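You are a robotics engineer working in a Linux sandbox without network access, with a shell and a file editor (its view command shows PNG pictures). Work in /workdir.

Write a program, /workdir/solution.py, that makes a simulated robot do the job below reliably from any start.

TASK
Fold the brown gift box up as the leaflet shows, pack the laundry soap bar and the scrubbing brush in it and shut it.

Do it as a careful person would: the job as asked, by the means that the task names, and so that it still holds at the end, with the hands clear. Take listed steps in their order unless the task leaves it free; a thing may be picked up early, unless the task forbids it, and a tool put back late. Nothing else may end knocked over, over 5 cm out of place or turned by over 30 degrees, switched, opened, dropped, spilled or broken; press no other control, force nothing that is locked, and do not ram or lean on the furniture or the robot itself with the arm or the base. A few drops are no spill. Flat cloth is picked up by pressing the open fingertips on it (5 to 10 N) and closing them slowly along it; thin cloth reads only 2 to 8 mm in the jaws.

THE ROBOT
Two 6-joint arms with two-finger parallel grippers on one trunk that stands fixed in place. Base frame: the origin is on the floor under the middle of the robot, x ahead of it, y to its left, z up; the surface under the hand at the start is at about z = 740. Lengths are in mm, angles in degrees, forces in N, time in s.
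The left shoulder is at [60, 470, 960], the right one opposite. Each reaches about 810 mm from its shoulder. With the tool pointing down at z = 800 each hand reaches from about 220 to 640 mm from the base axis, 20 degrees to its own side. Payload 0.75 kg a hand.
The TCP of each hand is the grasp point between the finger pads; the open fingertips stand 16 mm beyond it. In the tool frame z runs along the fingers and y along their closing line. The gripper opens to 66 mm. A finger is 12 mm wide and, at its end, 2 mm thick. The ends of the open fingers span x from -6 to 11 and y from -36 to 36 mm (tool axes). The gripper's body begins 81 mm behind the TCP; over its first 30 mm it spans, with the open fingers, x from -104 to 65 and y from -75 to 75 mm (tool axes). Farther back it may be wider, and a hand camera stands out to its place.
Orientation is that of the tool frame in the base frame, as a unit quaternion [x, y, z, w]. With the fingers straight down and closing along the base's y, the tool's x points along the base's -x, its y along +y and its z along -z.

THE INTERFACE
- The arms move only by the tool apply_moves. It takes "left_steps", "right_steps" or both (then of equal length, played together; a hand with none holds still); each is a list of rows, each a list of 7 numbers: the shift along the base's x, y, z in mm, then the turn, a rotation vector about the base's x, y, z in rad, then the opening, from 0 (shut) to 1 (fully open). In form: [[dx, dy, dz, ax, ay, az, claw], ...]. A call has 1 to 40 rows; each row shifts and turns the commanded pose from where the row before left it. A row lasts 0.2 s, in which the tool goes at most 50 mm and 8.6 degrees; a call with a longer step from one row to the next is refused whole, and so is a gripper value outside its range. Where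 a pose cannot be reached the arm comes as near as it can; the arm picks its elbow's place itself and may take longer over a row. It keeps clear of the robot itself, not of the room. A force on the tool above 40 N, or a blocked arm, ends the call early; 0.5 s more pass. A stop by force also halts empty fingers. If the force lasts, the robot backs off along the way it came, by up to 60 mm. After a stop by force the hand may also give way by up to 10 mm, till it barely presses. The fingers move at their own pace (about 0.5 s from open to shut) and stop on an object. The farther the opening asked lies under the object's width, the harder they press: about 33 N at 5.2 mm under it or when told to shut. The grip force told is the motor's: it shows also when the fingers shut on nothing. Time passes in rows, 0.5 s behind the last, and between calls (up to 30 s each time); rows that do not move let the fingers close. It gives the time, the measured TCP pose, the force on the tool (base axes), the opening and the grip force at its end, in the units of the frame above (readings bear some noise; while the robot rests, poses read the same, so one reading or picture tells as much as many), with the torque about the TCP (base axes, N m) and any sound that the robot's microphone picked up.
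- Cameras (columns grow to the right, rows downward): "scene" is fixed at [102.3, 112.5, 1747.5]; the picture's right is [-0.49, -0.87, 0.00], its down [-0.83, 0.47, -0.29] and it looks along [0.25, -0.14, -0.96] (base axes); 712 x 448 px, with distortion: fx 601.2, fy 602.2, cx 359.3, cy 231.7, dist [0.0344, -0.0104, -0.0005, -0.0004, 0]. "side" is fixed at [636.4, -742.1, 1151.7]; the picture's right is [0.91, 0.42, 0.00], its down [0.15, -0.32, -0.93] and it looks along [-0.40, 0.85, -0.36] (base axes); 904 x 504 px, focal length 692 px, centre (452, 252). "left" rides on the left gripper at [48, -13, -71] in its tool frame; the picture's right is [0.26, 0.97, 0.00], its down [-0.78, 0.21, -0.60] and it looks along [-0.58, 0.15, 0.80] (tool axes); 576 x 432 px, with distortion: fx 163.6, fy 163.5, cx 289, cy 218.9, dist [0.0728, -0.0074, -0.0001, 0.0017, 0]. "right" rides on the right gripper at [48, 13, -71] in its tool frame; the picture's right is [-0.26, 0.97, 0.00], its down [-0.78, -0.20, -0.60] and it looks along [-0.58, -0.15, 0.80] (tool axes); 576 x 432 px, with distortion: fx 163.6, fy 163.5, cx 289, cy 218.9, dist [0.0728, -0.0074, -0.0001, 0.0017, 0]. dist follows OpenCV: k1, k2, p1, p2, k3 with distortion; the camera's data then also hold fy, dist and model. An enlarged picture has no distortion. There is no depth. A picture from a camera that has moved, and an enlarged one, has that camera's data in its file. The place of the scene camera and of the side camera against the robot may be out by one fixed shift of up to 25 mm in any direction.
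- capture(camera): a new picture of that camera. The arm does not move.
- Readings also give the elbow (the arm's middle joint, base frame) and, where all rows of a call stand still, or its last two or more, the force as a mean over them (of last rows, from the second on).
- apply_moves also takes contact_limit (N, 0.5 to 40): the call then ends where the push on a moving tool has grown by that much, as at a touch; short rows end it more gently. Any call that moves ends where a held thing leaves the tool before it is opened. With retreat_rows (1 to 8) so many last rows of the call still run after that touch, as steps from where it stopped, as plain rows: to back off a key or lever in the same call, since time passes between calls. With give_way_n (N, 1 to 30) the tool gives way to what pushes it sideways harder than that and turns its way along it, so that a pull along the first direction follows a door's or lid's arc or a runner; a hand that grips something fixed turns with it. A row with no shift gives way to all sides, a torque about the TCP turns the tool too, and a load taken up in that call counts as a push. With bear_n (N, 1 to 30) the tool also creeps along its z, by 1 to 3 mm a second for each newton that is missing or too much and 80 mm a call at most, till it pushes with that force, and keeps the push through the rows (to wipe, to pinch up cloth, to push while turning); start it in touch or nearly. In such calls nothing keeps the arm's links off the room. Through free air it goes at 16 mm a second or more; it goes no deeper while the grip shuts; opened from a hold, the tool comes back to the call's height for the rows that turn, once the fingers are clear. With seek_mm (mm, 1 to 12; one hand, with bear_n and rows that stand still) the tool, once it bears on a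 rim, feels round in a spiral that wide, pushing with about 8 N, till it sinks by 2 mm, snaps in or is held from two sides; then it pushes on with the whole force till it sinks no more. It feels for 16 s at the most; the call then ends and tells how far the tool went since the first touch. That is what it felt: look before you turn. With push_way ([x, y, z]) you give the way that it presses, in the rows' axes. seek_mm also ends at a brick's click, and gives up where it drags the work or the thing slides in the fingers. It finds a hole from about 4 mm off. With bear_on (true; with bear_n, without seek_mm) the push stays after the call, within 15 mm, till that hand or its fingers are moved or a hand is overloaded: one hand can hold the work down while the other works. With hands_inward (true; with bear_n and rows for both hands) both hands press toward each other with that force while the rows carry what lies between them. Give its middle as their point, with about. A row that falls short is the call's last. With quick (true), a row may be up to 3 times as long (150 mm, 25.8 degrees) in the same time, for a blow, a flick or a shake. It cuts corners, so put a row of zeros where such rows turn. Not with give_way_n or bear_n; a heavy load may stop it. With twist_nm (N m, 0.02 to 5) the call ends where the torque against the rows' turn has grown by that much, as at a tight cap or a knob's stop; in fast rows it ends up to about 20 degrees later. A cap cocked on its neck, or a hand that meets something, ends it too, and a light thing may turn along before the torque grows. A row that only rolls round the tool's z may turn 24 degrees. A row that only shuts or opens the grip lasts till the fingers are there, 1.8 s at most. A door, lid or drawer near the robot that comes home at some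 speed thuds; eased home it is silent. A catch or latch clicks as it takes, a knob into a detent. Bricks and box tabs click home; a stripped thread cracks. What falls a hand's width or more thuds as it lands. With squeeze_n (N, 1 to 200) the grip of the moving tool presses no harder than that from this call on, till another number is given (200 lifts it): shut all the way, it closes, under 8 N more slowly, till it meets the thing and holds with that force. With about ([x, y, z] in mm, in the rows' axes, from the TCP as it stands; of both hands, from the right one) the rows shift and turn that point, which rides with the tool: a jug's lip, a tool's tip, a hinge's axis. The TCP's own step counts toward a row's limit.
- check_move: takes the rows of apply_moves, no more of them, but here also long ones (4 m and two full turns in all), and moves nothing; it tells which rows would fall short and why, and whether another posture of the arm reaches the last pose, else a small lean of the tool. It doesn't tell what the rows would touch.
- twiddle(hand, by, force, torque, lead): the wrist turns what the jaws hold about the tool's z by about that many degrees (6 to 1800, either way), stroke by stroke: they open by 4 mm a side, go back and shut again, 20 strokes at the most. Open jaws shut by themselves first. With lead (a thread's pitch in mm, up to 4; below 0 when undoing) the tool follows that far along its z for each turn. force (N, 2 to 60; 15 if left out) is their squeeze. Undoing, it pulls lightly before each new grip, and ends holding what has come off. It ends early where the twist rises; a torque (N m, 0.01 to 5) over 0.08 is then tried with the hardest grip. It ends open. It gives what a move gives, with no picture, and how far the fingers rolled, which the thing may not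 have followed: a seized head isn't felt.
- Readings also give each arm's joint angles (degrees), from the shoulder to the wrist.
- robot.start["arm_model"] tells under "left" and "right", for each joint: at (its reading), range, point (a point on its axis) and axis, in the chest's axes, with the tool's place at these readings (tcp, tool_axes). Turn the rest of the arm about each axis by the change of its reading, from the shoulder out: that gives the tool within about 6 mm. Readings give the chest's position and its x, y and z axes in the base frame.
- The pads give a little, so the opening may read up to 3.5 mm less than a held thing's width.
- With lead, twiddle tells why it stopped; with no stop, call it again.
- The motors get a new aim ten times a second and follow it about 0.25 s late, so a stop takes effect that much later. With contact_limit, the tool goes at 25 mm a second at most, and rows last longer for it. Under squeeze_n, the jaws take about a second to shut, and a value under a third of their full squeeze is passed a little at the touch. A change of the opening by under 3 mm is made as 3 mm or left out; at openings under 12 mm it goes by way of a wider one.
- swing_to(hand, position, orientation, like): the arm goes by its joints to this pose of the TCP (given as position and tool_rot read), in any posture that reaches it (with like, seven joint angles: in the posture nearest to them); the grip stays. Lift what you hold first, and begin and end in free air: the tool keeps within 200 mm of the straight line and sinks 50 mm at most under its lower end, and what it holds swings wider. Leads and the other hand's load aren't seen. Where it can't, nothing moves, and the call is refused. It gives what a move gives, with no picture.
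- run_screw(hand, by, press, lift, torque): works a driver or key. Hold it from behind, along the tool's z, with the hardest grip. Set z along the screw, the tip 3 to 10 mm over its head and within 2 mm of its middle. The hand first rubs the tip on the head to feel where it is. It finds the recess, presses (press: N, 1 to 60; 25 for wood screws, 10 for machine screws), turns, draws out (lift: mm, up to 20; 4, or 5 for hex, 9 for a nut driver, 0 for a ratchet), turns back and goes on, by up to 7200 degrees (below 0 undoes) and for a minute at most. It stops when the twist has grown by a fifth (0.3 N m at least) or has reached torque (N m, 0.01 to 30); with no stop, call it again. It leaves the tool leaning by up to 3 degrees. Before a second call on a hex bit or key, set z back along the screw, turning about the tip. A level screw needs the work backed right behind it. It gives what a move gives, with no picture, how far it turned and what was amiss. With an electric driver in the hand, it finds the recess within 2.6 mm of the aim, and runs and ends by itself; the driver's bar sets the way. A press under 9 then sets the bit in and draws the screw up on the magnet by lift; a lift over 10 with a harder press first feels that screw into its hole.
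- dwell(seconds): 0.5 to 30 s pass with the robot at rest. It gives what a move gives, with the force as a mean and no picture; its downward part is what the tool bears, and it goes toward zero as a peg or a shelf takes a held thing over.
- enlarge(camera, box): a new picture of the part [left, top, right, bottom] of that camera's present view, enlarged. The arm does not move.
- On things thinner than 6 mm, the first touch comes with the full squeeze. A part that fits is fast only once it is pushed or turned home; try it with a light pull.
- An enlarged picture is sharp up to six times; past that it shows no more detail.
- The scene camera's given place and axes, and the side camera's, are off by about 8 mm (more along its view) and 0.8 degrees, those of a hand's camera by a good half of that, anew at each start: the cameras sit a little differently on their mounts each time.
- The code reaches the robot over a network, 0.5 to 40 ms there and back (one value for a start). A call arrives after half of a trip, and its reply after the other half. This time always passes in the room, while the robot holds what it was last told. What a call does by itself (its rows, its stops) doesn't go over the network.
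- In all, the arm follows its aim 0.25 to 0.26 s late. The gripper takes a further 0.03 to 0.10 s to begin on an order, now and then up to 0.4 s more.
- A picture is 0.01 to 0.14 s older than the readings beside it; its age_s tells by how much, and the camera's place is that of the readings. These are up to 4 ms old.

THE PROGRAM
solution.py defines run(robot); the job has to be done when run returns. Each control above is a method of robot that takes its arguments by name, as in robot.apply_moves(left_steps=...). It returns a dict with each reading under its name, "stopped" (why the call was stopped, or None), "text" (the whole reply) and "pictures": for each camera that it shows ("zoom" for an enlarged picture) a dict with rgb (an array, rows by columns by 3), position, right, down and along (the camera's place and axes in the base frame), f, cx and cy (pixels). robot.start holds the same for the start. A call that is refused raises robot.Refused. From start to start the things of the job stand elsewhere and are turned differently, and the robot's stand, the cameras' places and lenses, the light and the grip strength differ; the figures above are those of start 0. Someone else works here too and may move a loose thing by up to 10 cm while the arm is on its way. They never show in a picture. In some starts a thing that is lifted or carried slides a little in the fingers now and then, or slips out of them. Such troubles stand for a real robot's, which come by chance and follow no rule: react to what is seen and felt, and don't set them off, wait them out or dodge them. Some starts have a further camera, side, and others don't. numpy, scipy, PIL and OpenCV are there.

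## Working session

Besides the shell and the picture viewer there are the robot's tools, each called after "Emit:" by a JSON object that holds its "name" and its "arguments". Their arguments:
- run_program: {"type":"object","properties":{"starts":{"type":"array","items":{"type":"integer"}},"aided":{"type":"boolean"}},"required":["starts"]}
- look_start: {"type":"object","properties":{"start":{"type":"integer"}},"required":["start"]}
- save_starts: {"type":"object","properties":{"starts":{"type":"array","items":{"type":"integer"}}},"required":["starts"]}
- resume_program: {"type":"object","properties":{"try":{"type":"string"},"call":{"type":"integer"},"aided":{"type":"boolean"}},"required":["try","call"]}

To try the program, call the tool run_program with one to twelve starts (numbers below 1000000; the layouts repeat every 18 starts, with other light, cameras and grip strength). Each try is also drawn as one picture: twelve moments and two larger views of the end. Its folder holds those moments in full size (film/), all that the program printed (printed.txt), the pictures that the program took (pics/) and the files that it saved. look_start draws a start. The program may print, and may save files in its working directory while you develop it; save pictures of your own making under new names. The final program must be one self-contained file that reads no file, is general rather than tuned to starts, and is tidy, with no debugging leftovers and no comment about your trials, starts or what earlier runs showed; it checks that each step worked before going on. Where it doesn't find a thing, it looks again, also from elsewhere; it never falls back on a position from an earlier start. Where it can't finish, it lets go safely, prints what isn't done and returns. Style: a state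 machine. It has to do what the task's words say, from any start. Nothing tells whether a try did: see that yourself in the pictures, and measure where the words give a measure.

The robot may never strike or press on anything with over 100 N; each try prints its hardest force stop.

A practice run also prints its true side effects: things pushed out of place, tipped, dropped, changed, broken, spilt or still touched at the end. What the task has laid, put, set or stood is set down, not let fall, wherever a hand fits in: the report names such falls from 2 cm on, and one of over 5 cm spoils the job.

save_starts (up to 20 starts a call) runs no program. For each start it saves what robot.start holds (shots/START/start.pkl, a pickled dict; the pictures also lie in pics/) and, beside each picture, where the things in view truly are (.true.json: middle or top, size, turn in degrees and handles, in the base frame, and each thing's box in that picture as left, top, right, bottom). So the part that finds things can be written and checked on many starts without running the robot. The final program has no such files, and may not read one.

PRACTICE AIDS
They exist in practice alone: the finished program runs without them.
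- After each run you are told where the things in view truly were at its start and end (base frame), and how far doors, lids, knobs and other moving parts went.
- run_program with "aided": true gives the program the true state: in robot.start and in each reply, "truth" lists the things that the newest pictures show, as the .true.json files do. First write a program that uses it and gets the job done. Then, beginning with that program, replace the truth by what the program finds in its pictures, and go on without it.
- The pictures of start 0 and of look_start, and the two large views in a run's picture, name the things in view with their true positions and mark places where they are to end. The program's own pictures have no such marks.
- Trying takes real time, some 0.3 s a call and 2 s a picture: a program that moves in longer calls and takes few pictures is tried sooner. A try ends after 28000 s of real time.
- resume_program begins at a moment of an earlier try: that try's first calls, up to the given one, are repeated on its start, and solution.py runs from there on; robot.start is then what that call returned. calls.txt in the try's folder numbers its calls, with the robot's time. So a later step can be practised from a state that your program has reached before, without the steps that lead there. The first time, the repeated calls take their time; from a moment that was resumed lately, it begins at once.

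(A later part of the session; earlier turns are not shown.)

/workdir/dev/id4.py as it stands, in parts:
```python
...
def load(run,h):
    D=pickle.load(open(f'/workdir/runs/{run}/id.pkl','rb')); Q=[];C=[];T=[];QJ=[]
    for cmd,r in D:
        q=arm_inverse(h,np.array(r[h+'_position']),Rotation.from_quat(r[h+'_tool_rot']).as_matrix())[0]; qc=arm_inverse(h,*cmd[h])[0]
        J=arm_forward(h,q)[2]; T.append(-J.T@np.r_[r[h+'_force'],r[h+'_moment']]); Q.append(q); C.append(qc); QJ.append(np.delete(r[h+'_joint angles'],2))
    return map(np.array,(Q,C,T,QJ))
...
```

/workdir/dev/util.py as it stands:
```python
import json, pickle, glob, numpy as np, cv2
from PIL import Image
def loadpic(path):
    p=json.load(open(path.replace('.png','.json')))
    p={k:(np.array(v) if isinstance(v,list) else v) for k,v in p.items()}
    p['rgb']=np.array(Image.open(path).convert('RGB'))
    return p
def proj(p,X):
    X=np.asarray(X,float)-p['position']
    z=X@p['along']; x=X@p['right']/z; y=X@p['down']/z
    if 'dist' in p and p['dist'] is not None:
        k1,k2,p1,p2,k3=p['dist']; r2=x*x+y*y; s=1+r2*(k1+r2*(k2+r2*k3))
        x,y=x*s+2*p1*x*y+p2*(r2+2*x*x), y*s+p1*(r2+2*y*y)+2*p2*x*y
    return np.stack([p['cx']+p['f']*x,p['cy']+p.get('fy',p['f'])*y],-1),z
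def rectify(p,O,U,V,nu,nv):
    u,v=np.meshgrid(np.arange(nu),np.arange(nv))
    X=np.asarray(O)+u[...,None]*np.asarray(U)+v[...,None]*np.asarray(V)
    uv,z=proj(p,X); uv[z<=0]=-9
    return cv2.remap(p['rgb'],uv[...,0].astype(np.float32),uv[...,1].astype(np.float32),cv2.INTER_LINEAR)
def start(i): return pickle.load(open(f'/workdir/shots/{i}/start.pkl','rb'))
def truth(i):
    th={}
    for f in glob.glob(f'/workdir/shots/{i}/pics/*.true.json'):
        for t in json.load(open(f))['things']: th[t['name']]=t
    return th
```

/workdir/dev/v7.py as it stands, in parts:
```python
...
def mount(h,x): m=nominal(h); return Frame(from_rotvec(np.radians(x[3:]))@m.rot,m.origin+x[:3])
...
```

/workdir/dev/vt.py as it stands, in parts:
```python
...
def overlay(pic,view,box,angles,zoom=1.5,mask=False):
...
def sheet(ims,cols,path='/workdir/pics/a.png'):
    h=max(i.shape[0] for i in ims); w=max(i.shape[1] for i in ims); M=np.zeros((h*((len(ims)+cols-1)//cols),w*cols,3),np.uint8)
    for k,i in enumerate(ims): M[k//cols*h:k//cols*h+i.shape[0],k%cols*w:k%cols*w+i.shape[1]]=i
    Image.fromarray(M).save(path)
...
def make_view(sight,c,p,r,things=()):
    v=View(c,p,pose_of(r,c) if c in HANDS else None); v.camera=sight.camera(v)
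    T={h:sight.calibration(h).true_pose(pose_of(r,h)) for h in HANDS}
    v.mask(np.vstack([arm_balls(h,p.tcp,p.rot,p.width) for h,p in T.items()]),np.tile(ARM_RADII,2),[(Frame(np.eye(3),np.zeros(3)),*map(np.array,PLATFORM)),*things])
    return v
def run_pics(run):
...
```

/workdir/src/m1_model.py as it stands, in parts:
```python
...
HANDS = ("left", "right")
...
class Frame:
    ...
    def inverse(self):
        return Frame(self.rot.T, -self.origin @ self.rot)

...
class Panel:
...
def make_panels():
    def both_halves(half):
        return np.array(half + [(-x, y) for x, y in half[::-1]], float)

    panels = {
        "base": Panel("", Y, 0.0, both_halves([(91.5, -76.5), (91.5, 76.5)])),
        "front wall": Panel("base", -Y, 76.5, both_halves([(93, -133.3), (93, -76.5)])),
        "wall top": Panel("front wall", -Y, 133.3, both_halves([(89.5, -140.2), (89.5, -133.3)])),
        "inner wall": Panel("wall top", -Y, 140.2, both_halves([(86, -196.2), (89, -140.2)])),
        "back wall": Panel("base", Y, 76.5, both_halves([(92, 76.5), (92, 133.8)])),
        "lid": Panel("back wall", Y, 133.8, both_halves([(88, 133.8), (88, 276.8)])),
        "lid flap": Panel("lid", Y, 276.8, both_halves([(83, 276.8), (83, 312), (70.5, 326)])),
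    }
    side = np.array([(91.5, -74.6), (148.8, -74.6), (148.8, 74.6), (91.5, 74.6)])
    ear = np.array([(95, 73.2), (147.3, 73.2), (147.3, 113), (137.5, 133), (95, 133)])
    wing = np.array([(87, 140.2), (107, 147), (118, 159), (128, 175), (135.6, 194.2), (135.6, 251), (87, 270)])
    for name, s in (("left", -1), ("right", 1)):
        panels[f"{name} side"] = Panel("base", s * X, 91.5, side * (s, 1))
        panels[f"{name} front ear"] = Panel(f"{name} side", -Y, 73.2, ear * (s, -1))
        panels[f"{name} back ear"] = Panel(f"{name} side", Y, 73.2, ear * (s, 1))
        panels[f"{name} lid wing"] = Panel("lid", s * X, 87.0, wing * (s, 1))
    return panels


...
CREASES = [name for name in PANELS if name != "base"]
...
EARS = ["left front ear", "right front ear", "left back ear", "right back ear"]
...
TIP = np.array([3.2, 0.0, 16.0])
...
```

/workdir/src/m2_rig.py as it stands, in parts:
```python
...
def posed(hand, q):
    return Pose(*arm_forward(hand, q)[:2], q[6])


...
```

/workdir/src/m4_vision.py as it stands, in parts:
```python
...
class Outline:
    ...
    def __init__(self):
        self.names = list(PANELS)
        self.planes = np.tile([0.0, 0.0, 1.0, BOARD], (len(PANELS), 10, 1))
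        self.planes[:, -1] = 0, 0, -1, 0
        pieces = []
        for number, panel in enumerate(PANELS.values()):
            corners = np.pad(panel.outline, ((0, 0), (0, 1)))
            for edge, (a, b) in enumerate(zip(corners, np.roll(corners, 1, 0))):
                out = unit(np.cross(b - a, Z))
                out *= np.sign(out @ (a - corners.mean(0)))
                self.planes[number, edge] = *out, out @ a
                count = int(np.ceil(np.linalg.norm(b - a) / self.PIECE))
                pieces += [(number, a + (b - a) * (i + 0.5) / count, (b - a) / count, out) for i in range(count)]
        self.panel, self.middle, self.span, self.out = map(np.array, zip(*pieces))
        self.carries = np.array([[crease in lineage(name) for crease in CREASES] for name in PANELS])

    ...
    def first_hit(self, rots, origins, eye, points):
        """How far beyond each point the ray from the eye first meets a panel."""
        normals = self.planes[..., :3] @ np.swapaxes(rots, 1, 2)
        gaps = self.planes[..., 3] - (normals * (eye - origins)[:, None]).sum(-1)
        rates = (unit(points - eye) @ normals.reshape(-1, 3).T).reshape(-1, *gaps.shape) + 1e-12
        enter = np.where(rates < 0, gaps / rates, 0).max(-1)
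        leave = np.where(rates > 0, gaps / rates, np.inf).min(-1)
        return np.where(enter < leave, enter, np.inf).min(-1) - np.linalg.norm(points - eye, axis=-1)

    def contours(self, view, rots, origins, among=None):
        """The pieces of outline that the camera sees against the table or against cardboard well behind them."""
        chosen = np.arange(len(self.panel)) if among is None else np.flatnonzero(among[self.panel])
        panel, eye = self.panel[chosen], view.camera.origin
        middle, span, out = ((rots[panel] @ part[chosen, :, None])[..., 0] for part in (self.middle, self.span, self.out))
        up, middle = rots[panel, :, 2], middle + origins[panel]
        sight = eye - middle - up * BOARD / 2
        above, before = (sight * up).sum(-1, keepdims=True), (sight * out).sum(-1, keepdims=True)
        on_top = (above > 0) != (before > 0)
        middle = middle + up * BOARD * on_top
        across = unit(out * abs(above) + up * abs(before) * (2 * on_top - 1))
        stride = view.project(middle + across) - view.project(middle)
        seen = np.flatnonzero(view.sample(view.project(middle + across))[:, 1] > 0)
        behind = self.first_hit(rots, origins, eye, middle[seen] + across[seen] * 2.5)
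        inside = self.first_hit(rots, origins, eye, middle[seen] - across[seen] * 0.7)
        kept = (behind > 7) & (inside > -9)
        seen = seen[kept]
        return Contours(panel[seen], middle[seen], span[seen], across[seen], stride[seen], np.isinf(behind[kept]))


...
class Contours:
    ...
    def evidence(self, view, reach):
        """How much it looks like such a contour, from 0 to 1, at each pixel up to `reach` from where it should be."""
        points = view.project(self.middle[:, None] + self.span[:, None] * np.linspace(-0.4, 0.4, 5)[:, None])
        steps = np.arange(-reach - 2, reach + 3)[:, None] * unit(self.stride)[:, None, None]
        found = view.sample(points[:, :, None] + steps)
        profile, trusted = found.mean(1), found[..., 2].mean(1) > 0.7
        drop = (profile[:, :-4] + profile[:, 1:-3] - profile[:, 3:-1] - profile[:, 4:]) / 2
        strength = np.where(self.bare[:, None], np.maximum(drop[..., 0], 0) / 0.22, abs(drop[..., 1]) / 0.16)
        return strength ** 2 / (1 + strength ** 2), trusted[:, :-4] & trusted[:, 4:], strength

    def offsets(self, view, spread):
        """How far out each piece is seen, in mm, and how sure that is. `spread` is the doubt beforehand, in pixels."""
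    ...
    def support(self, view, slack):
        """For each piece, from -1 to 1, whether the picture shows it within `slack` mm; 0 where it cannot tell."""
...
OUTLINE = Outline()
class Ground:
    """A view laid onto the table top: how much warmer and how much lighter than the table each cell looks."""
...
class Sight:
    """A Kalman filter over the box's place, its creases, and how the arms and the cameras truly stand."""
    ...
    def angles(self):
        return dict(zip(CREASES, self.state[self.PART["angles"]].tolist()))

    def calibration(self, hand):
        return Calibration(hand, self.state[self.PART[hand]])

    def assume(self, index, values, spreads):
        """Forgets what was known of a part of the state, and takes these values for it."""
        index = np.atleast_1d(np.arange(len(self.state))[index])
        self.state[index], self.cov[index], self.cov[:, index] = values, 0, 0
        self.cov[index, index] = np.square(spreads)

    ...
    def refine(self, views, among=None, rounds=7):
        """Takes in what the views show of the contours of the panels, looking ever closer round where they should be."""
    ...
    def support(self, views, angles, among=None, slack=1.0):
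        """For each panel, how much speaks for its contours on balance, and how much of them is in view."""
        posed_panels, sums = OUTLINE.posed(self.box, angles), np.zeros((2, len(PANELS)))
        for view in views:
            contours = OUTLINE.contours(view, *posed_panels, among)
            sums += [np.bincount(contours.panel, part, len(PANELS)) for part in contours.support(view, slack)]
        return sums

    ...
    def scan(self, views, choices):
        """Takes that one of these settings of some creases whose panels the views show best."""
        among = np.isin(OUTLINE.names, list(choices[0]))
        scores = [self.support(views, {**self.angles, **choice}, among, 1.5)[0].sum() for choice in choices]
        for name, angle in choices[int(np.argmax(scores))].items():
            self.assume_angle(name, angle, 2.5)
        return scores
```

```bash
cd /workdir/dev && cat > v9.py <<'E'
from vt import *
from collections import defaultdict
R=defaultdict(list)
for run,place in (('035_start15',(398,58.3,38)),('035_start3',(429,33,-4))):
    S=Sight(); S.assume(S.PART['box'],place,(1,1,.5)); P=run_pics(run); line=''
    for n,c,p,r in P:
        v=make_view(S,c,p,r); pre=v.camera; S.refine([v]); sup=S.support([v],S.angles).sum(1)
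        tip=lambda cam:(cam@S.calibration(c).mount.inverse())(TIP)
        line+=f'{sup[0]:.0f}/{sup[1]:.0f}:{np.linalg.norm(tip(pre)-tip(v.camera)):.1f} '
        C=OUTLINE.contours(v,*OUTLINE.posed(S.box,{})); e,sure=C.offsets(v,3*C.scale+1.5)
        for m,x,s,sc in zip(S.box.inverse()(C.middle),e,sure,C.scale):
            if s>.5 and sc>.7: R[(round(abs(m[0])),round(m[1]))].append(x)
    print(line); print(S.state[:3],S.state[17:35],S.state[35:53])
print(' '.join(f'{k}:{np.median(v):.1f}' for k,v in sorted(R.items(),key=lambda kv:kv[0][::-1]) if len(v)>5))
E
timeout 500 python3 v9.py
```

```text
32/60:9.7 12/15:13.8 12/24:3.1 15/22:10.9 8/11:2.0 14/20:1.8 14/21:1.3 23/31:2.2 20/26:2.2 11/31:0.8 12/39:0.9 31/49:0.5 13/33:0.4 12/22:0.2 19/29:0.4 21/47:0.4 9/35:0.5 17/26:0.9 11/29:0.4 19/30:0.5 25/49:0.1 13/24:0.3 28/34:0.6 17/28:0.5 10/21:0.3 20/33:0.5 23/61:0.3 12/31:0.2 25/53:0.2 13/23:0.9 14/40:1.5 18/35:0.9 12/19:0.5 23/35:0.3 16/28:0.4 15/25:0.7 13/23:0.8 17/26:0.6 18/42:0.2 22/49:0.4 10/16:0.3 18/26:0.4 6/22:0.3 30/47:0.4 -0/1:0.0 20/34:0.2 21/27:0.3 20/32:1.0 17/32:0.3 18/29:0.7 24/32:0.6 25/48:0.3 19/29:0.5 17/27:0.6 14/19:0.2 17/24:0.3 20/47:0.3 23/41:0.5 10/14:0.1 21/32:0.2 21/28:0.4 15/26:0.3 
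[395.3  58.1  37.8] [ 0.7  0.2 -0.2 -1.7  1.4 -4.9  3.3 -0.8 -1.3 -0.   0.  -0.   1.4  0.8 -6.2 -0.5 -0.4  0.1] [ 0.4  0.   0.3 -1.9  3.4 -2.4  8.1  1.9 -0.4 -0.2 -0.1  0.   5.7  0.3 -3.5 -0.   0.  -0. ]
37/70:12.9 0/0:0.0 15/28:2.3 13/22:6.5 19/40:1.5 22/45:5.6 23/43:1.8 17/33:0.2 19/42:2.5 36/66:0.5 29/44:0.5 22/40:0.5 10/20:0.6 13/22:0.6 29/66:0.6 33/55:0.2 6/18:0.4 15/28:0.1 10/14:0.5 24/56:0.7 10/19:0.6 13/49:0.3 18/35:1.1 17/30:0.4 18/65:0.2 17/40:0.3 16/23:1.0 21/41:0.9 19/26:0.2 17/39:0.2 11/24:1.0 14/24:0.3 27/35:0.3 19/36:0.5 19/33:0.3 16/36:0.2 12/32:0.2 16/41:0.3 8/17:0.4 13/23:0.2 3/25:0.3 10/24:0.2 5/23:0.7 18/32:0.3 21/32:0.1 24/38:0.5 20/33:0.9 13/38:0.6 17/32:0.8 10/16:0.8 10/31:0.6 8/19:0.5 17/37:0.6 13/28:0.9 12/18:0.8 7/13:0.3 8/22:0.4 23/58:0.8 15/29:0.9 11/37:0.4 22/44:0.3 11/22:0.2 
[428.4  33.4  -3.7] [ 0.4  0.1  0.1 -1.9  1.9 -0.8  4.5 -2.4 -1.   0.3 -0.4 -0.  -5.   0.2  3.8 -0.1  0.1  0. ] [-0.2 -0.1 -0.4  0.6  1.3 -2.9  2.1  0.4 -0.7  0.   0.2 -0.   0.5 -2.6 -0.2  0.2 -0.1 -0. ]
(0, -196):-0.4 (16, -196):-0.5 (31, -196):0.0 (47, -196):2.0 (63, -196):1.6 (78, -196):-0.6 (86, -189):0.1 (87, -175):0.1 (88, -161):0.1 (89, -147):0.0 (89, -137):-0.2 (90, -137):-0.2 (102, -133):0.1 (116, -133):0.1 (130, -133):-0.0 (140, -128):-0.4 (145, -118):-0.4 (147, -106):-0.3 (147, -93):-0.3 (147, -80):-0.3 (149, -66):-0.2 (149, -50):-0.1 (149, -33):-0.1 (149, -17):-0.1 (149, 0):-0.2 (149, 17):-0.2 (149, 33):-0.2 (149, 50):-0.1 (149, 66):-0.3 (147, 80):-0.3 (95, 81):-0.6 (92, 84):-0.2 (147, 93):-0.3 (95, 96):-0.6 (92, 98):-0.3 (147, 106):-0.3 (95, 111):-0.3 (92, 112):-0.3 (145, 118):-0.3 (95, 126):-0.4 (92, 127):-0.4 (140, 128):-0.4 (102, 133):-0.1 (116, 133):-0.0 (130, 133):-0.1 (88, 142):1.5 (92, 142):1.0 (102, 145):0.2 (112, 153):-0.7 (113, 153):-0.8 (120, 163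):-0.7 (121, 163):-0.9 (125, 171):-0.6 (126, 171):-0.7 (130, 180):-0.4 (134, 189):0.4 (136, 201):0.5 (136, 215):0.6 (136, 216):0.4 (136, 230):0.4 (136, 244):0.4 (130, 253):-0.1 (117, 258):-0.1 (105, 263):0.1 (93, 268):0.2 (88, 269):0.6 (83, 283):-1.5 (83, 294):-3.8 (83, 306):-5.7 (80, 316):-5.2 (74, 322):-1.6 (74, 323):-2.6 (0, 326):-0.6 (16, 326):-0.7 (31, 326):-0.7 (47, 326):-0.7 (63, 326):-0.7
```

View /workdir/pics/a.png

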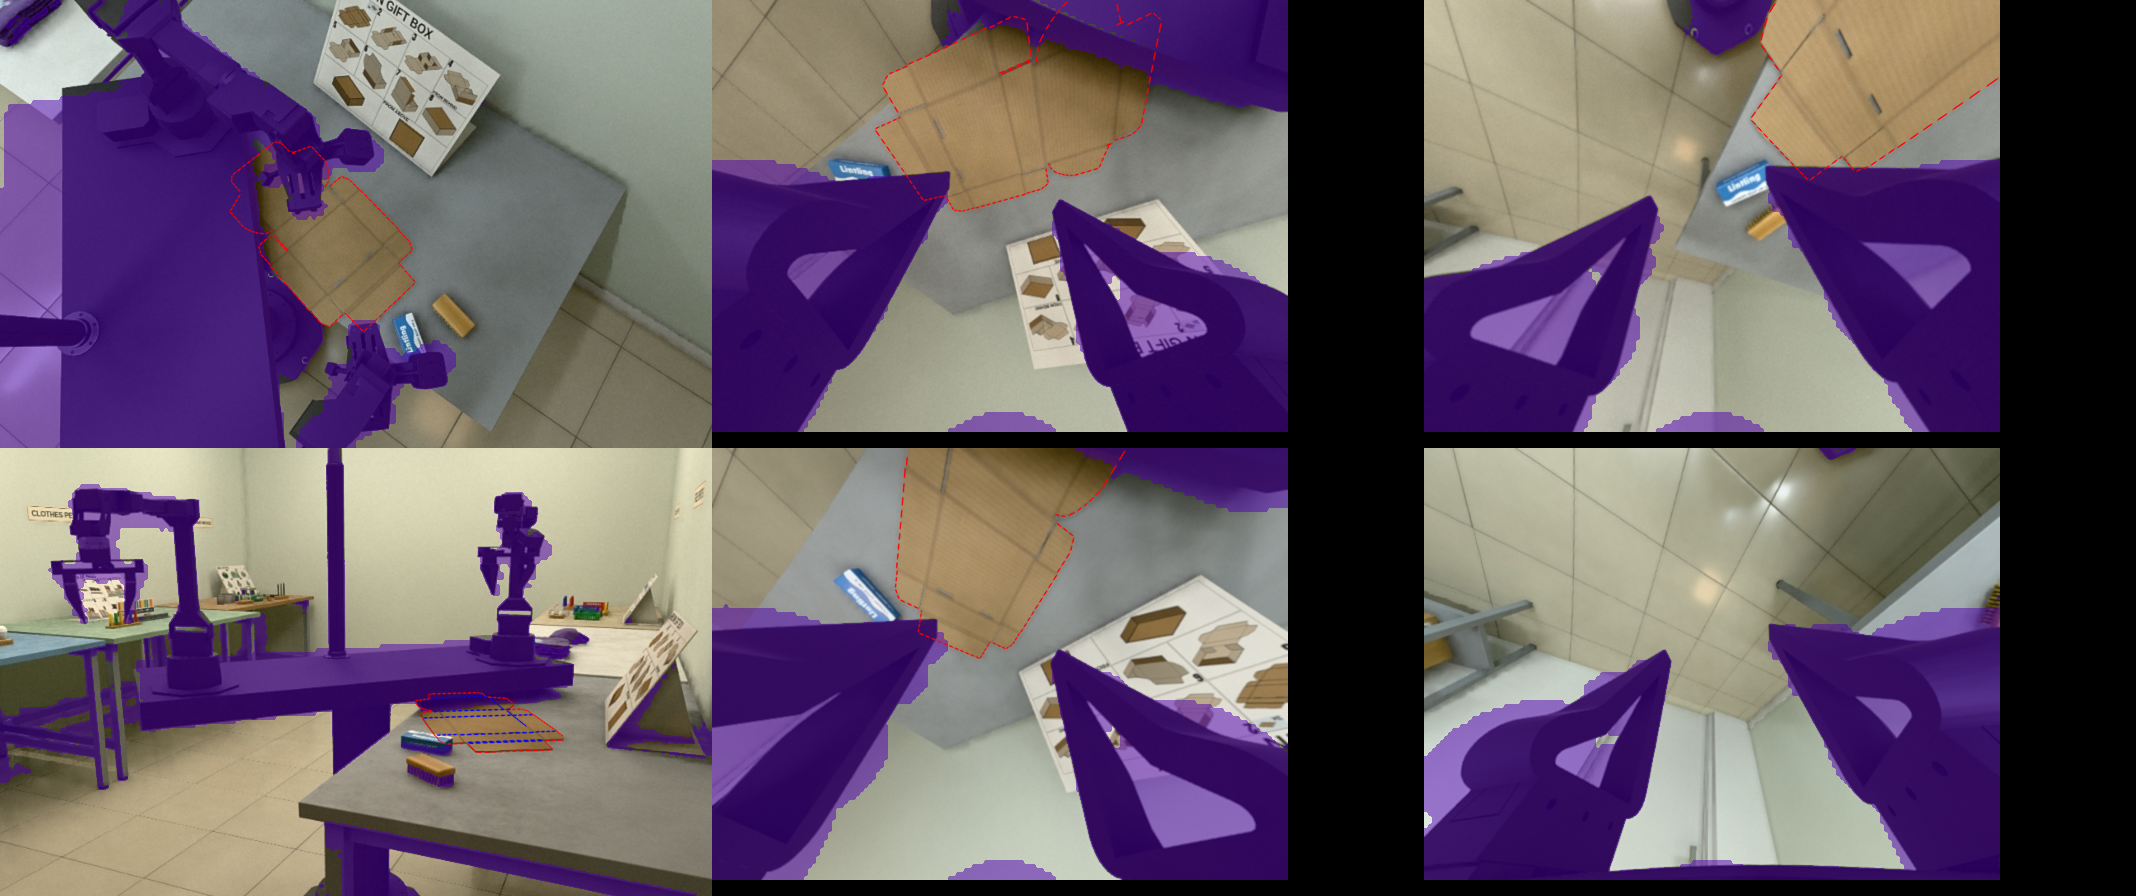

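```bash
cd /workdir && python3 - <<'E'
s=open('src/m1_model.py').read()
s=s.replace("both_halves([(86, -196.2), (89, -140.2)])","both_halves([(86, -195.8), (89, -140.2)])")
s=s.replace("both_halves([(83, 276.8), (83, 312), (70.5, 326)])","both_halves([(83, 276.8), (73, 325.4)])")
s=s.replace("(148.8, -74.6), (148.8, 74.6)","(148.6, -74.6), (148.6, 74.6)")
s=s.replace("[(95, 73.2), (147.3, 73.2), (147.3, 113), (137.5, 133), (95, 133)]","[(95.3, 73.2), (147, 73.2), (147, 113), (137.2, 133), (95.3, 133)]")
s=s.replace("[(87, 140.2), (107, 147), (118, 159), (128, 175), (135.6, 194.2), (135.6, 251), (87, 270)]","[(87, 138.8), (106, 146.7), (120.5, 164.5), (136, 193.5), (136, 251), (87, 270.3)]")
open('src/m1_model.py','w').write(s)
s=open('src/m4_vision.py').read()
s=s.replace('''        """How far beyond each point the ray from the eye first meets a panel."""''','''        """How far beyond each point the ray from the eye first meets a panel, and which one."""''')
s=s.replace('''        return np.where(enter < leave, enter, np.inf).min(-1) - np.linalg.norm(points - eye, axis=-1)''','''        hits = np.where(enter < leave, enter, np.inf)
        return hits.min(-1) - np.linalg.norm(points - eye, axis=-1), hits.argmin(-1)''')
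s=s.replace('''        behind = self.first_hit(rots, origins, eye, middle[seen] + across[seen] * 2.5)
        inside = self.first_hit(rots, origins, eye, middle[seen] - across[seen] * 0.7)
        kept = (behind > 7) & (inside > -9)
''','''        behind, backing = self.first_hit(rots, origins, eye, middle[seen] + across[seen] * 2.5)
        inside, _ = self.first_hit(rots, origins, eye, middle[seen] - across[seen] * 0.7)
        flush = (abs(((middle[seen] - origins[backing]) * rots[backing, :, 2]).sum(-1)) < 7) & (behind < np.inf)
        kept = (behind > 7) & (inside > -9) & ~flush
''')
s=s.replace('''        self.carries =''','''        tabs = (self.middle[:, 1] < -195) & (abs(abs(self.middle[:, 0]) - 52) < 16)
        self.middle[tabs] -= Y * 2.4
        self.carries =''')
open('src/m4_vision.py','w').write(s)
E
cd dev; cat > v10.py <<'E'
from vt import *
def shots(run):
    d=glob.glob('/workdir/runs/'+run)[0]; sh=pickle.load(open(d+'/shots.pkl','rb')); fs=[f for f in sorted(glob.glob(d+'/pics/*.png')) if not f.endswith('zoom.png')]
    ps=[(f,json.load(open(f[:-3]+'json'))['position']) for f in fs][-len(sh):]
    return [(c,f,r,T,fresh) for (c,pos,r,T,fresh),(f,_) in zip(sh,ps)]
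if __name__=='__main__':
    S=Sight(); S.state[17:35]=[0.7,0.2,-0.2,-1.7,1.4,-4.9,4.3,-0.8,-1.3,0,0,0,1.4,0.8,-6.2,-0.5,-0.4,0.1]; S.state[35:53]=[0.4,0,0.3,-1.9,3.4,-2.4,9.5,1.9,-0.4,-0.2,-0.1,0,5.7,0.3,-3.5,0,0,0]; S.cov[17:53,17:53]*=.05
    ims=[]; sb=[]; si=[]; nb=[]; ni=[]
    for run in ('038_start15','039_start15'):
        sh=[s for s in shots(run) if s[0]!='side']
        for k in range(len(sh)-2):
            if sh[k][0]!='left': continue
            T=sh[k+2][3]; b=T['brown gift box']; tr=np.array([*b['centre'][:2],b['yaw']]); ang={n:T[n]['now'] if n in T else 0 for n in CREASES}
            S.assume(S.PART['box'],tr,(3,3,1)); S.assume(S.PART['angles'],list(ang.values()),[3]*14)
            P=[loadpic(s[1]) for s in sh[k:k+3]]; V=[make_view(S,s[0],p,s[2]) for s,p in zip(sh[k:k+3],P)]; S.refine(V)
            e=np.array(list(S.angles.values()))-list(ang.values())
            print(sh[k][1][-12:-9],S.state[:3]-tr,np.round(e).astype(int),*[S.support([v],S.angles).sum(1).round().astype(int) for v in V])
            for v in V:
                C=OUTLINE.contours(v,*OUTLINE.posed(S.box,S.angles)); _,t,st=C.evidence(v,12); ok=t[:,12]&t[:,3]
                sb+=list(st[C.bare&ok,10:15].max(1)); si+=list(st[~C.bare&ok,10:15].max(1)); nb+=list(st[C.bare&ok,1:6].max(1)); ni+=list(st[~C.bare&ok,1:6].max(1))
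            if sh[k][1][-12:-9] in('355','529') and '039' in run: ims+=[overlay(p,v,S.box,S.angles,1) for p,v in zip(P,V)]
    np.set_printoptions(precision=2)
    for n,a in zip(('bare','bare off','inner','inner off'),(sb,nb,si,ni)): print(n,len(a),np.percentile(a,[5,10,25,50,75,90]))
    sheet(ims,3)
E
timeout 500 python3 v10.py
```

```text
126 [-0.6 -1.1 -0.4] [ 0  0  0  1 -1  0  1  0 -1  0  1  0  0  0] [24 31] [31 38] [22 26]
153 [-0.4 -0.6 -0.4] [ 0  0  0  1 -1  0  0 -1 -1  0  1  0  0  0] [23 29] [33 40] [21 26]
158 [-0.2 -0.9 -0.2] [ 0  0  0  0  0  0  0  0  0  0  1 -1 -1  0] [20 32] [22 26] [32 38]
181 [-0.2 -0.6  0.1] [ 0  0  1  0  0  0  0  0  0  0  2 -1  0  1] [20 27] [22 26] [27 31]
211 [ 0.2 -0.8 -0. ] [ 0  0  0  0  0  0  3 -2 -2  0  1  0  2  0] [20 30] [25 30] [29 34]
233 [ 0.3 -1.   0.3] [ 0  0  1  0 -1  0  2 -1  0  1  0  0  1  0] [24 30] [23 28] [35 38]
238 [-0.1 -1.3  0.3] [0 0 0 0 0 0 2 0 0 0 0 0 2 0] [18 19] [24 34] [41 47]
259 [ 0.1 -0.8  0.3] [ 0  0  1  0  1 -1  2  0  0  0  0  4  1  0] [17 19] [27 32] [34 39]
263 [ 0.1 -0.5  0.2] [ 0  0  0  0  0  0  1 -1  0  0 -1  2  1  0] [27 40] [28 35] [34 39]
280 [-0.  -0.5  0.3] [ 0  0  1  0  0  0  1 -1  0  0 -1 -1  1  0] [29 42] [31 38] [33 37]
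286 [ 0.1 -0.9  0.2] [ 0  0  0  0  0  0  1  0  0  0  0  0  0 -1] [48 65] [16 21] [45 51]
320 [-0.3 -0.8 -0.5] [ 1  0 -1  0  0  0  0 -1  0  0  0  1  0 -1] [45 62] [ 8 12] [38 44]
324 [-0.8 -1.2 -0.4] [ 0  0  0  1 -1  0  1  0  0  0 -1  1 -1  0] [20 31] [39 48] [36 41]
342 [-0.5 -0.4 -0.3] [ 0 -1  0  1 -1  1  1 -1  1  0  0  0 -1  0] [16 27] [36 40] [30 34]
346 [-0.1 -0.3 -0.3] [ 0  0  0  0  0 -1  1 -1  1  0  0 -1  2  0] [10 25] [38 44] [36 40]
293 [ 0.  -0.3  0.3] [ 0  0  0  0  0  0  1 -1  0  0  0  0  0  0] [37 45] [22 31] [33 38]
309 [ 0.1 -0.4 -0.4] [ 0  1  1  0  0  0  1 -1  0  1  0 -1  0 -1] [44 56] [23 31] [34 38]
334 [-0.2  0.1 -0.4] [ 0  0  0  0  0  0  2  0  1  0  0 -2  0  0] [23 31] [17 22] [34 40]
351 [-0.3  0.5 -0.6] [ 0  0  0  0  0  0  2  0  1  0 -1 -1  1  0] [18 20] [18 23] [35 41]
355 [-0.1 -0.2 -0.5] [-1  1  1  1 -1  0  1 -1  1  0  0  1  1  0] [22 27] [22 29] [35 41]
371 [ 0.4 -0.2 -0.4] [-1  1  1  1 -1  0  1 -1  0  0  0  0  1  0] [17 20] [20 25] [36 41]
377 [ 0.2  0.1 -0.6] [ 0  0  0  0  0 -1  1 -1  0  1  1  0  1 -1] [51 71] [38 54] [37 44]
404 [ 0.2 -0.2  0.2] [ 0  0  0 -1  1  0  1 -2  1  0  1  0  1  0] [44 68] [27 35] [35 41]
409 [ 0.2 -0.4  0.2] [ 0  0  0  0  1 -1  0 -1  1  0  1  0  0 -1] [45 70] [40 56] [36 44]
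439 [-0.3 -0.1 -0. ] [-1  1  1 -1  1  0  0  1  1  0  1  0  1  0] [43 70] [18 27] [31 38]
444 [-0.6 -0.5 -0. ] [ 0  0  0  0  0 -1  0  0  1  0  1  0  1  0] [45 70] [37 53] [37 44]
474 [0.2 0.8 0.3] [-1  0  0  0  0  0  0  0  1  1  1  0  1  0] [44 70] [17 27] [29 36]
478 [ 0.3 -0.5  0.2] [ 0 -1 -1  1 -1  0  0  0 -1  0  1  1 -2  0] [23 29] [48 56] [29 34]
497 [ 0.  -0.  -0.7] [ 0  0  0  0  0  0  0 -2  1  1  1  2  1  0] [23 29] [50 62] [26 31]
501 [ 0.  -0.4 -0.6] [ 1 -1 -1  0  0  0  1 -1  0  1  1  0  0  0] [23 32] [35 44] [28 34]
529 [ 0.1 -0.3 -0.2] [-2  0  1  0  0  0  1  0  1  1  1  0  0  0] [23 34] [31 36] [20 24]
533 [ 0.1 -0.5 -0.2] [0 0 0 0 0 1 0 0 0 1 1 0 0 0] [24 32] [33 46] [23 28]
bare 4472 [1.06 1.23 1.38 1.56 1.96 2.94]
bare off 4472 [0.   0.   0.   0.03 0.08 0.22]
inner 1465 [0.79 1.12 2.04 3.47 4.89 5.81]
inner off 1465 [0.1  0.15 0.25 0.51 1.52 2.82]
```

View /workdir/pics/a.png

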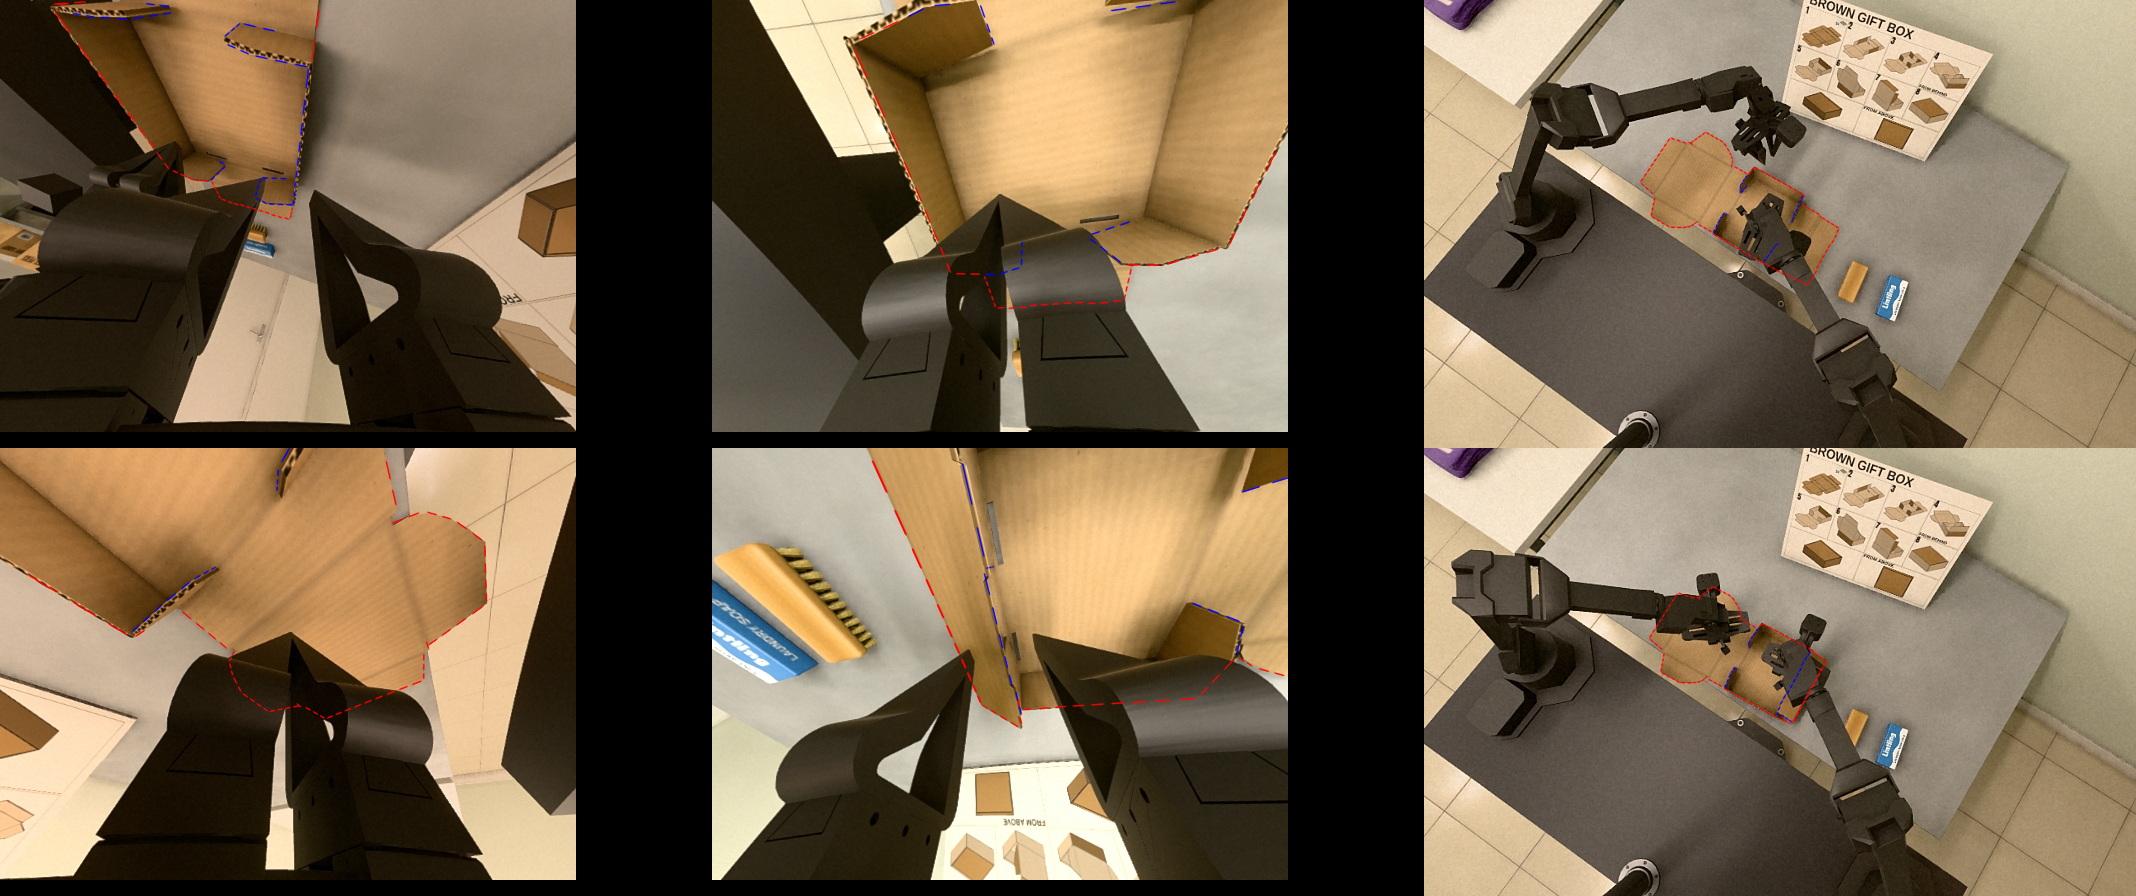

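```bash
cd /workdir && sed -i 's|np.maximum(drop\[..., 0\], 0) / 0.22, abs(drop\[..., 1\]) / 0.16)|np.maximum(drop[..., 0], 0) / 0.15, abs(drop[..., 1]) / 0.2)|' src/m4_vision.py && cd dev && cat > v11.py <<'E'
from vt import *
from v10 import shots
import copy
S=Sight(); S.state[17:35]=[0.7,0.2,-0.2,-1.7,1.4,-4.9,4.3,-0.8,-1.3,0,0,0,1.4,0.8,-6.2,-0.5,-0.4,0.1]; S.state[35:53]=[0.4,0,0.3,-1.9,3.4,-2.4,9.5,1.9,-0.4,-0.2,-0.1,0,5.7,0.3,-3.5,0,0,0]; S.cov[17:53,17:53]*=.05
for run in ('038_start15','039_start15'):
    sh=[s for s in shots(run) if s[0]!='side']
    for k in [k for k in range(len(sh)-2) if sh[k][0]=='left'][1::2]:
        T=sh[k+2][3]; b=T['brown gift box']; tr=np.array([*b['centre'][:2],b['yaw']]); ang={n:T[n]['now'] if n in T else 0 for n in CREASES}
        S.assume(S.PART['box'],tr,(3,3,1)); S.assume(S.PART['angles'],list(ang.values()),[3]*14)
        V=[make_view(S,s[0],loadpic(s[1]),s[2]) for s in sh[k:k+3]]; S.refine(V); line=''; t=time.time()
        for n in CREASES:
            if n=='wall top': continue
            lo,hi=(-48,130) if n in EARS else (0,150); A=np.arange(lo,hi,3.); Q=copy.deepcopy(S); sc=np.array(Q.scan(V,[{n:a} for a in A]))
            near=abs(A-ang[n])<7; line+=f"{''.join(w[0] for w in n.split())}{ang[n]:.0f}:{sc[near].max():.0f}/{sc[~near].max():.0f}{'' if sc[near].max()>sc[~near].max() else '!%d'%A[sc.argmax()]} "
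        print(sh[k][1][-12:-9],line,f'{time.time()-t:.1f}')
ims=[]
for i in (1,13,17,22,24,8):
    s=start(i); b=truth(i)['brown gift box']; S=Sight(); V=[make_view(S,c,s['pictures'][c],s) for c in ('scene',*HANDS)]
    S.assume(S.PART['box'],[*b['centre'][:2],b['yaw']],(15,15,3)); S.refine(V,rounds=9); G=Ground(V[0])
    for a,sc in ((G.warmth,.7),(G.lightness,.7)):
        im=cv2.applyColorMap(np.uint8(np.clip(a/sc*127+127,0,255)),cv2.COLORMAP_TURBO)[...,::-1]*G.known[...,None]; ims.append(im[::-1,::-1])
sheet(ims,4)
E
timeout 550 python3 v11.py
```

```text
153 fw0:11/9 iw-0:8/4 bw-0:5/3 l-0:0/0 lf0:5/3 ls79:9/0 lfe86:6/3 lbe-25:4/-3 llw0:8/3 rs85:13/0 rfe-34:19/1 rbe-34:0/0!108 rlw0:2/2!54  1.3
181 fw0:4/2 iw-0:9/7 bw-0:5/3 l-0:1/-0 lf0:9/5 ls79:9/-2 lfe86:0/0!-48 lbe-25:5/-1 llw0:6/3 rs82:14/-1 rfe-34:14/4 rbe86:1/1 rlw0:7/5  1.3
233 fw0:4/2 iw0:10/7 bw0:3/3!9 l-0:1/0 lf0:12/4 ls67:13/1 lfe86:7/1 lbe85:11/4 llw0:4/4 rs82:14/9 rfe-34:0/0!-48 rbe86:7/1 rlw0:6/6!15  1.2
259 fw0:6/4 iw0:18/14 bw0:2/1 l-0:0/0 lf0:7/7!9 ls67:12/1 lfe86:10/2 lbe85:0/0!-48 llw0:2/2!18 rs69:16/5 rfe76:0/1!90 rbe86:12/7 rlw0:6/6!15  1.2
280 fw0:6/3 iw0:31/8 bw0:2/2 l-0:1/0 lf0:7/7!12 ls67:5/1 lfe86:13/-1 lbe85:3/0 llw0:15/7 rs70:10/4 rfe83:5/0 rbe86:4/3 rlw0:6/6!12  1.3
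320 fw-0:2/2 iw7:19/13 bw0:8/7 l0:1/0 lf0:12/12!12 ls67:15/11 lfe86:1/1 lbe85:8/4 llw0:14/14 rs70:12/11 rfe82:3/1 rbe86:6/3 rlw0:7/7!9  1.3
342 fw33:4/3 iw11:8/-4 bw-0:4/3 l-0:0/0 lf0:12/1 ls67:9/8 lfe86:11/-2 lbe85:8/8 llw0:9/7 rs70:5/4 rfe83:7/2 rbe86:11/3 rlw0:8/8!15  1.3
309 fw0:10/5 iw0:20/6 bw-0:9/5 l0:0/1!45 lf0:7/7!9 ls84:16/10 lfe86:7/2 lbe85:3/1 llw0:6/6 rs70:15/12 rfe83:4/-0 rbe86:8/3 rlw0:8/7  1.3
351 fw0:3/4!18 iw0:11/7 bw0:4/4!15 l-0:0/0 lf0:8/8!9 ls84:7/-1 lfe86:-0/0!96 lbe85:5/3 llw0:5/5 rs79:13/1 rfe82:7/2 rbe86:7/0 rlw0:6/6!15  1.3
371 fw0:4/4!9 iw0:11/9 bw0:4/4!15 l-0:0/0 lf0:8/8!12 ls84:11/-2 lfe86:0/1!96 lbe85:6/4 llw0:5/5 rs82:14/-1 rfe82:6/2 rbe86:7/2 rlw0:6/6!18  1.3
404 fw-0:8/7 iw0:25/17 bw0:8/7 l-0:0/1!39 lf0:20/20 ls84:9/4 lfe86:2/2!75 lbe85:8/5 llw0:6/6 rs82:15/8 rfe82:9/2 rbe86:4/3 rlw0:13/13!9  1.3
439 fw-0:4/0 iw4:26/20 bw0:8/7 l0:0/1!39 lf0:20/20 ls84:9/4 lfe86:0/1!99 lbe85:8/5 llw0:6/7!12 rs82:13/8 rfe82:4/0 rbe86:5/2 rlw0:12/13!9  1.3
474 fw-0:4/1 iw9:26/18 bw0:8/7 l0:0/0 lf0:20/20!9 ls84:9/4 lfe86:1/1!102 lbe85:7/5 llw0:7/7 rs82:13/8 rfe82:5/1 rbe86:4/2 rlw0:12/12!9  1.3
497 fw36:7/6 iw12:18/3 bw0:3/3 l-0:-0/0!96 lf0:5/2 ls84:18/1 lfe86:8/7 lbe85:13/11 llw0:18/14 rs81:10/2 rfe83:3/1 rbe86:4/4 rlw0:8/6  1.3
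529 fw51:1/1 iw70:18/11 bw-0:7/4 l-0:0/-0 lf0:6/4 ls85:4/5!93 lfe86:1/0 lbe85:3/1 llw0:18/7 rs87:8/6 rfe84:0/2!108 rbe85:7/0 rlw0:5/5!18  1.3
```

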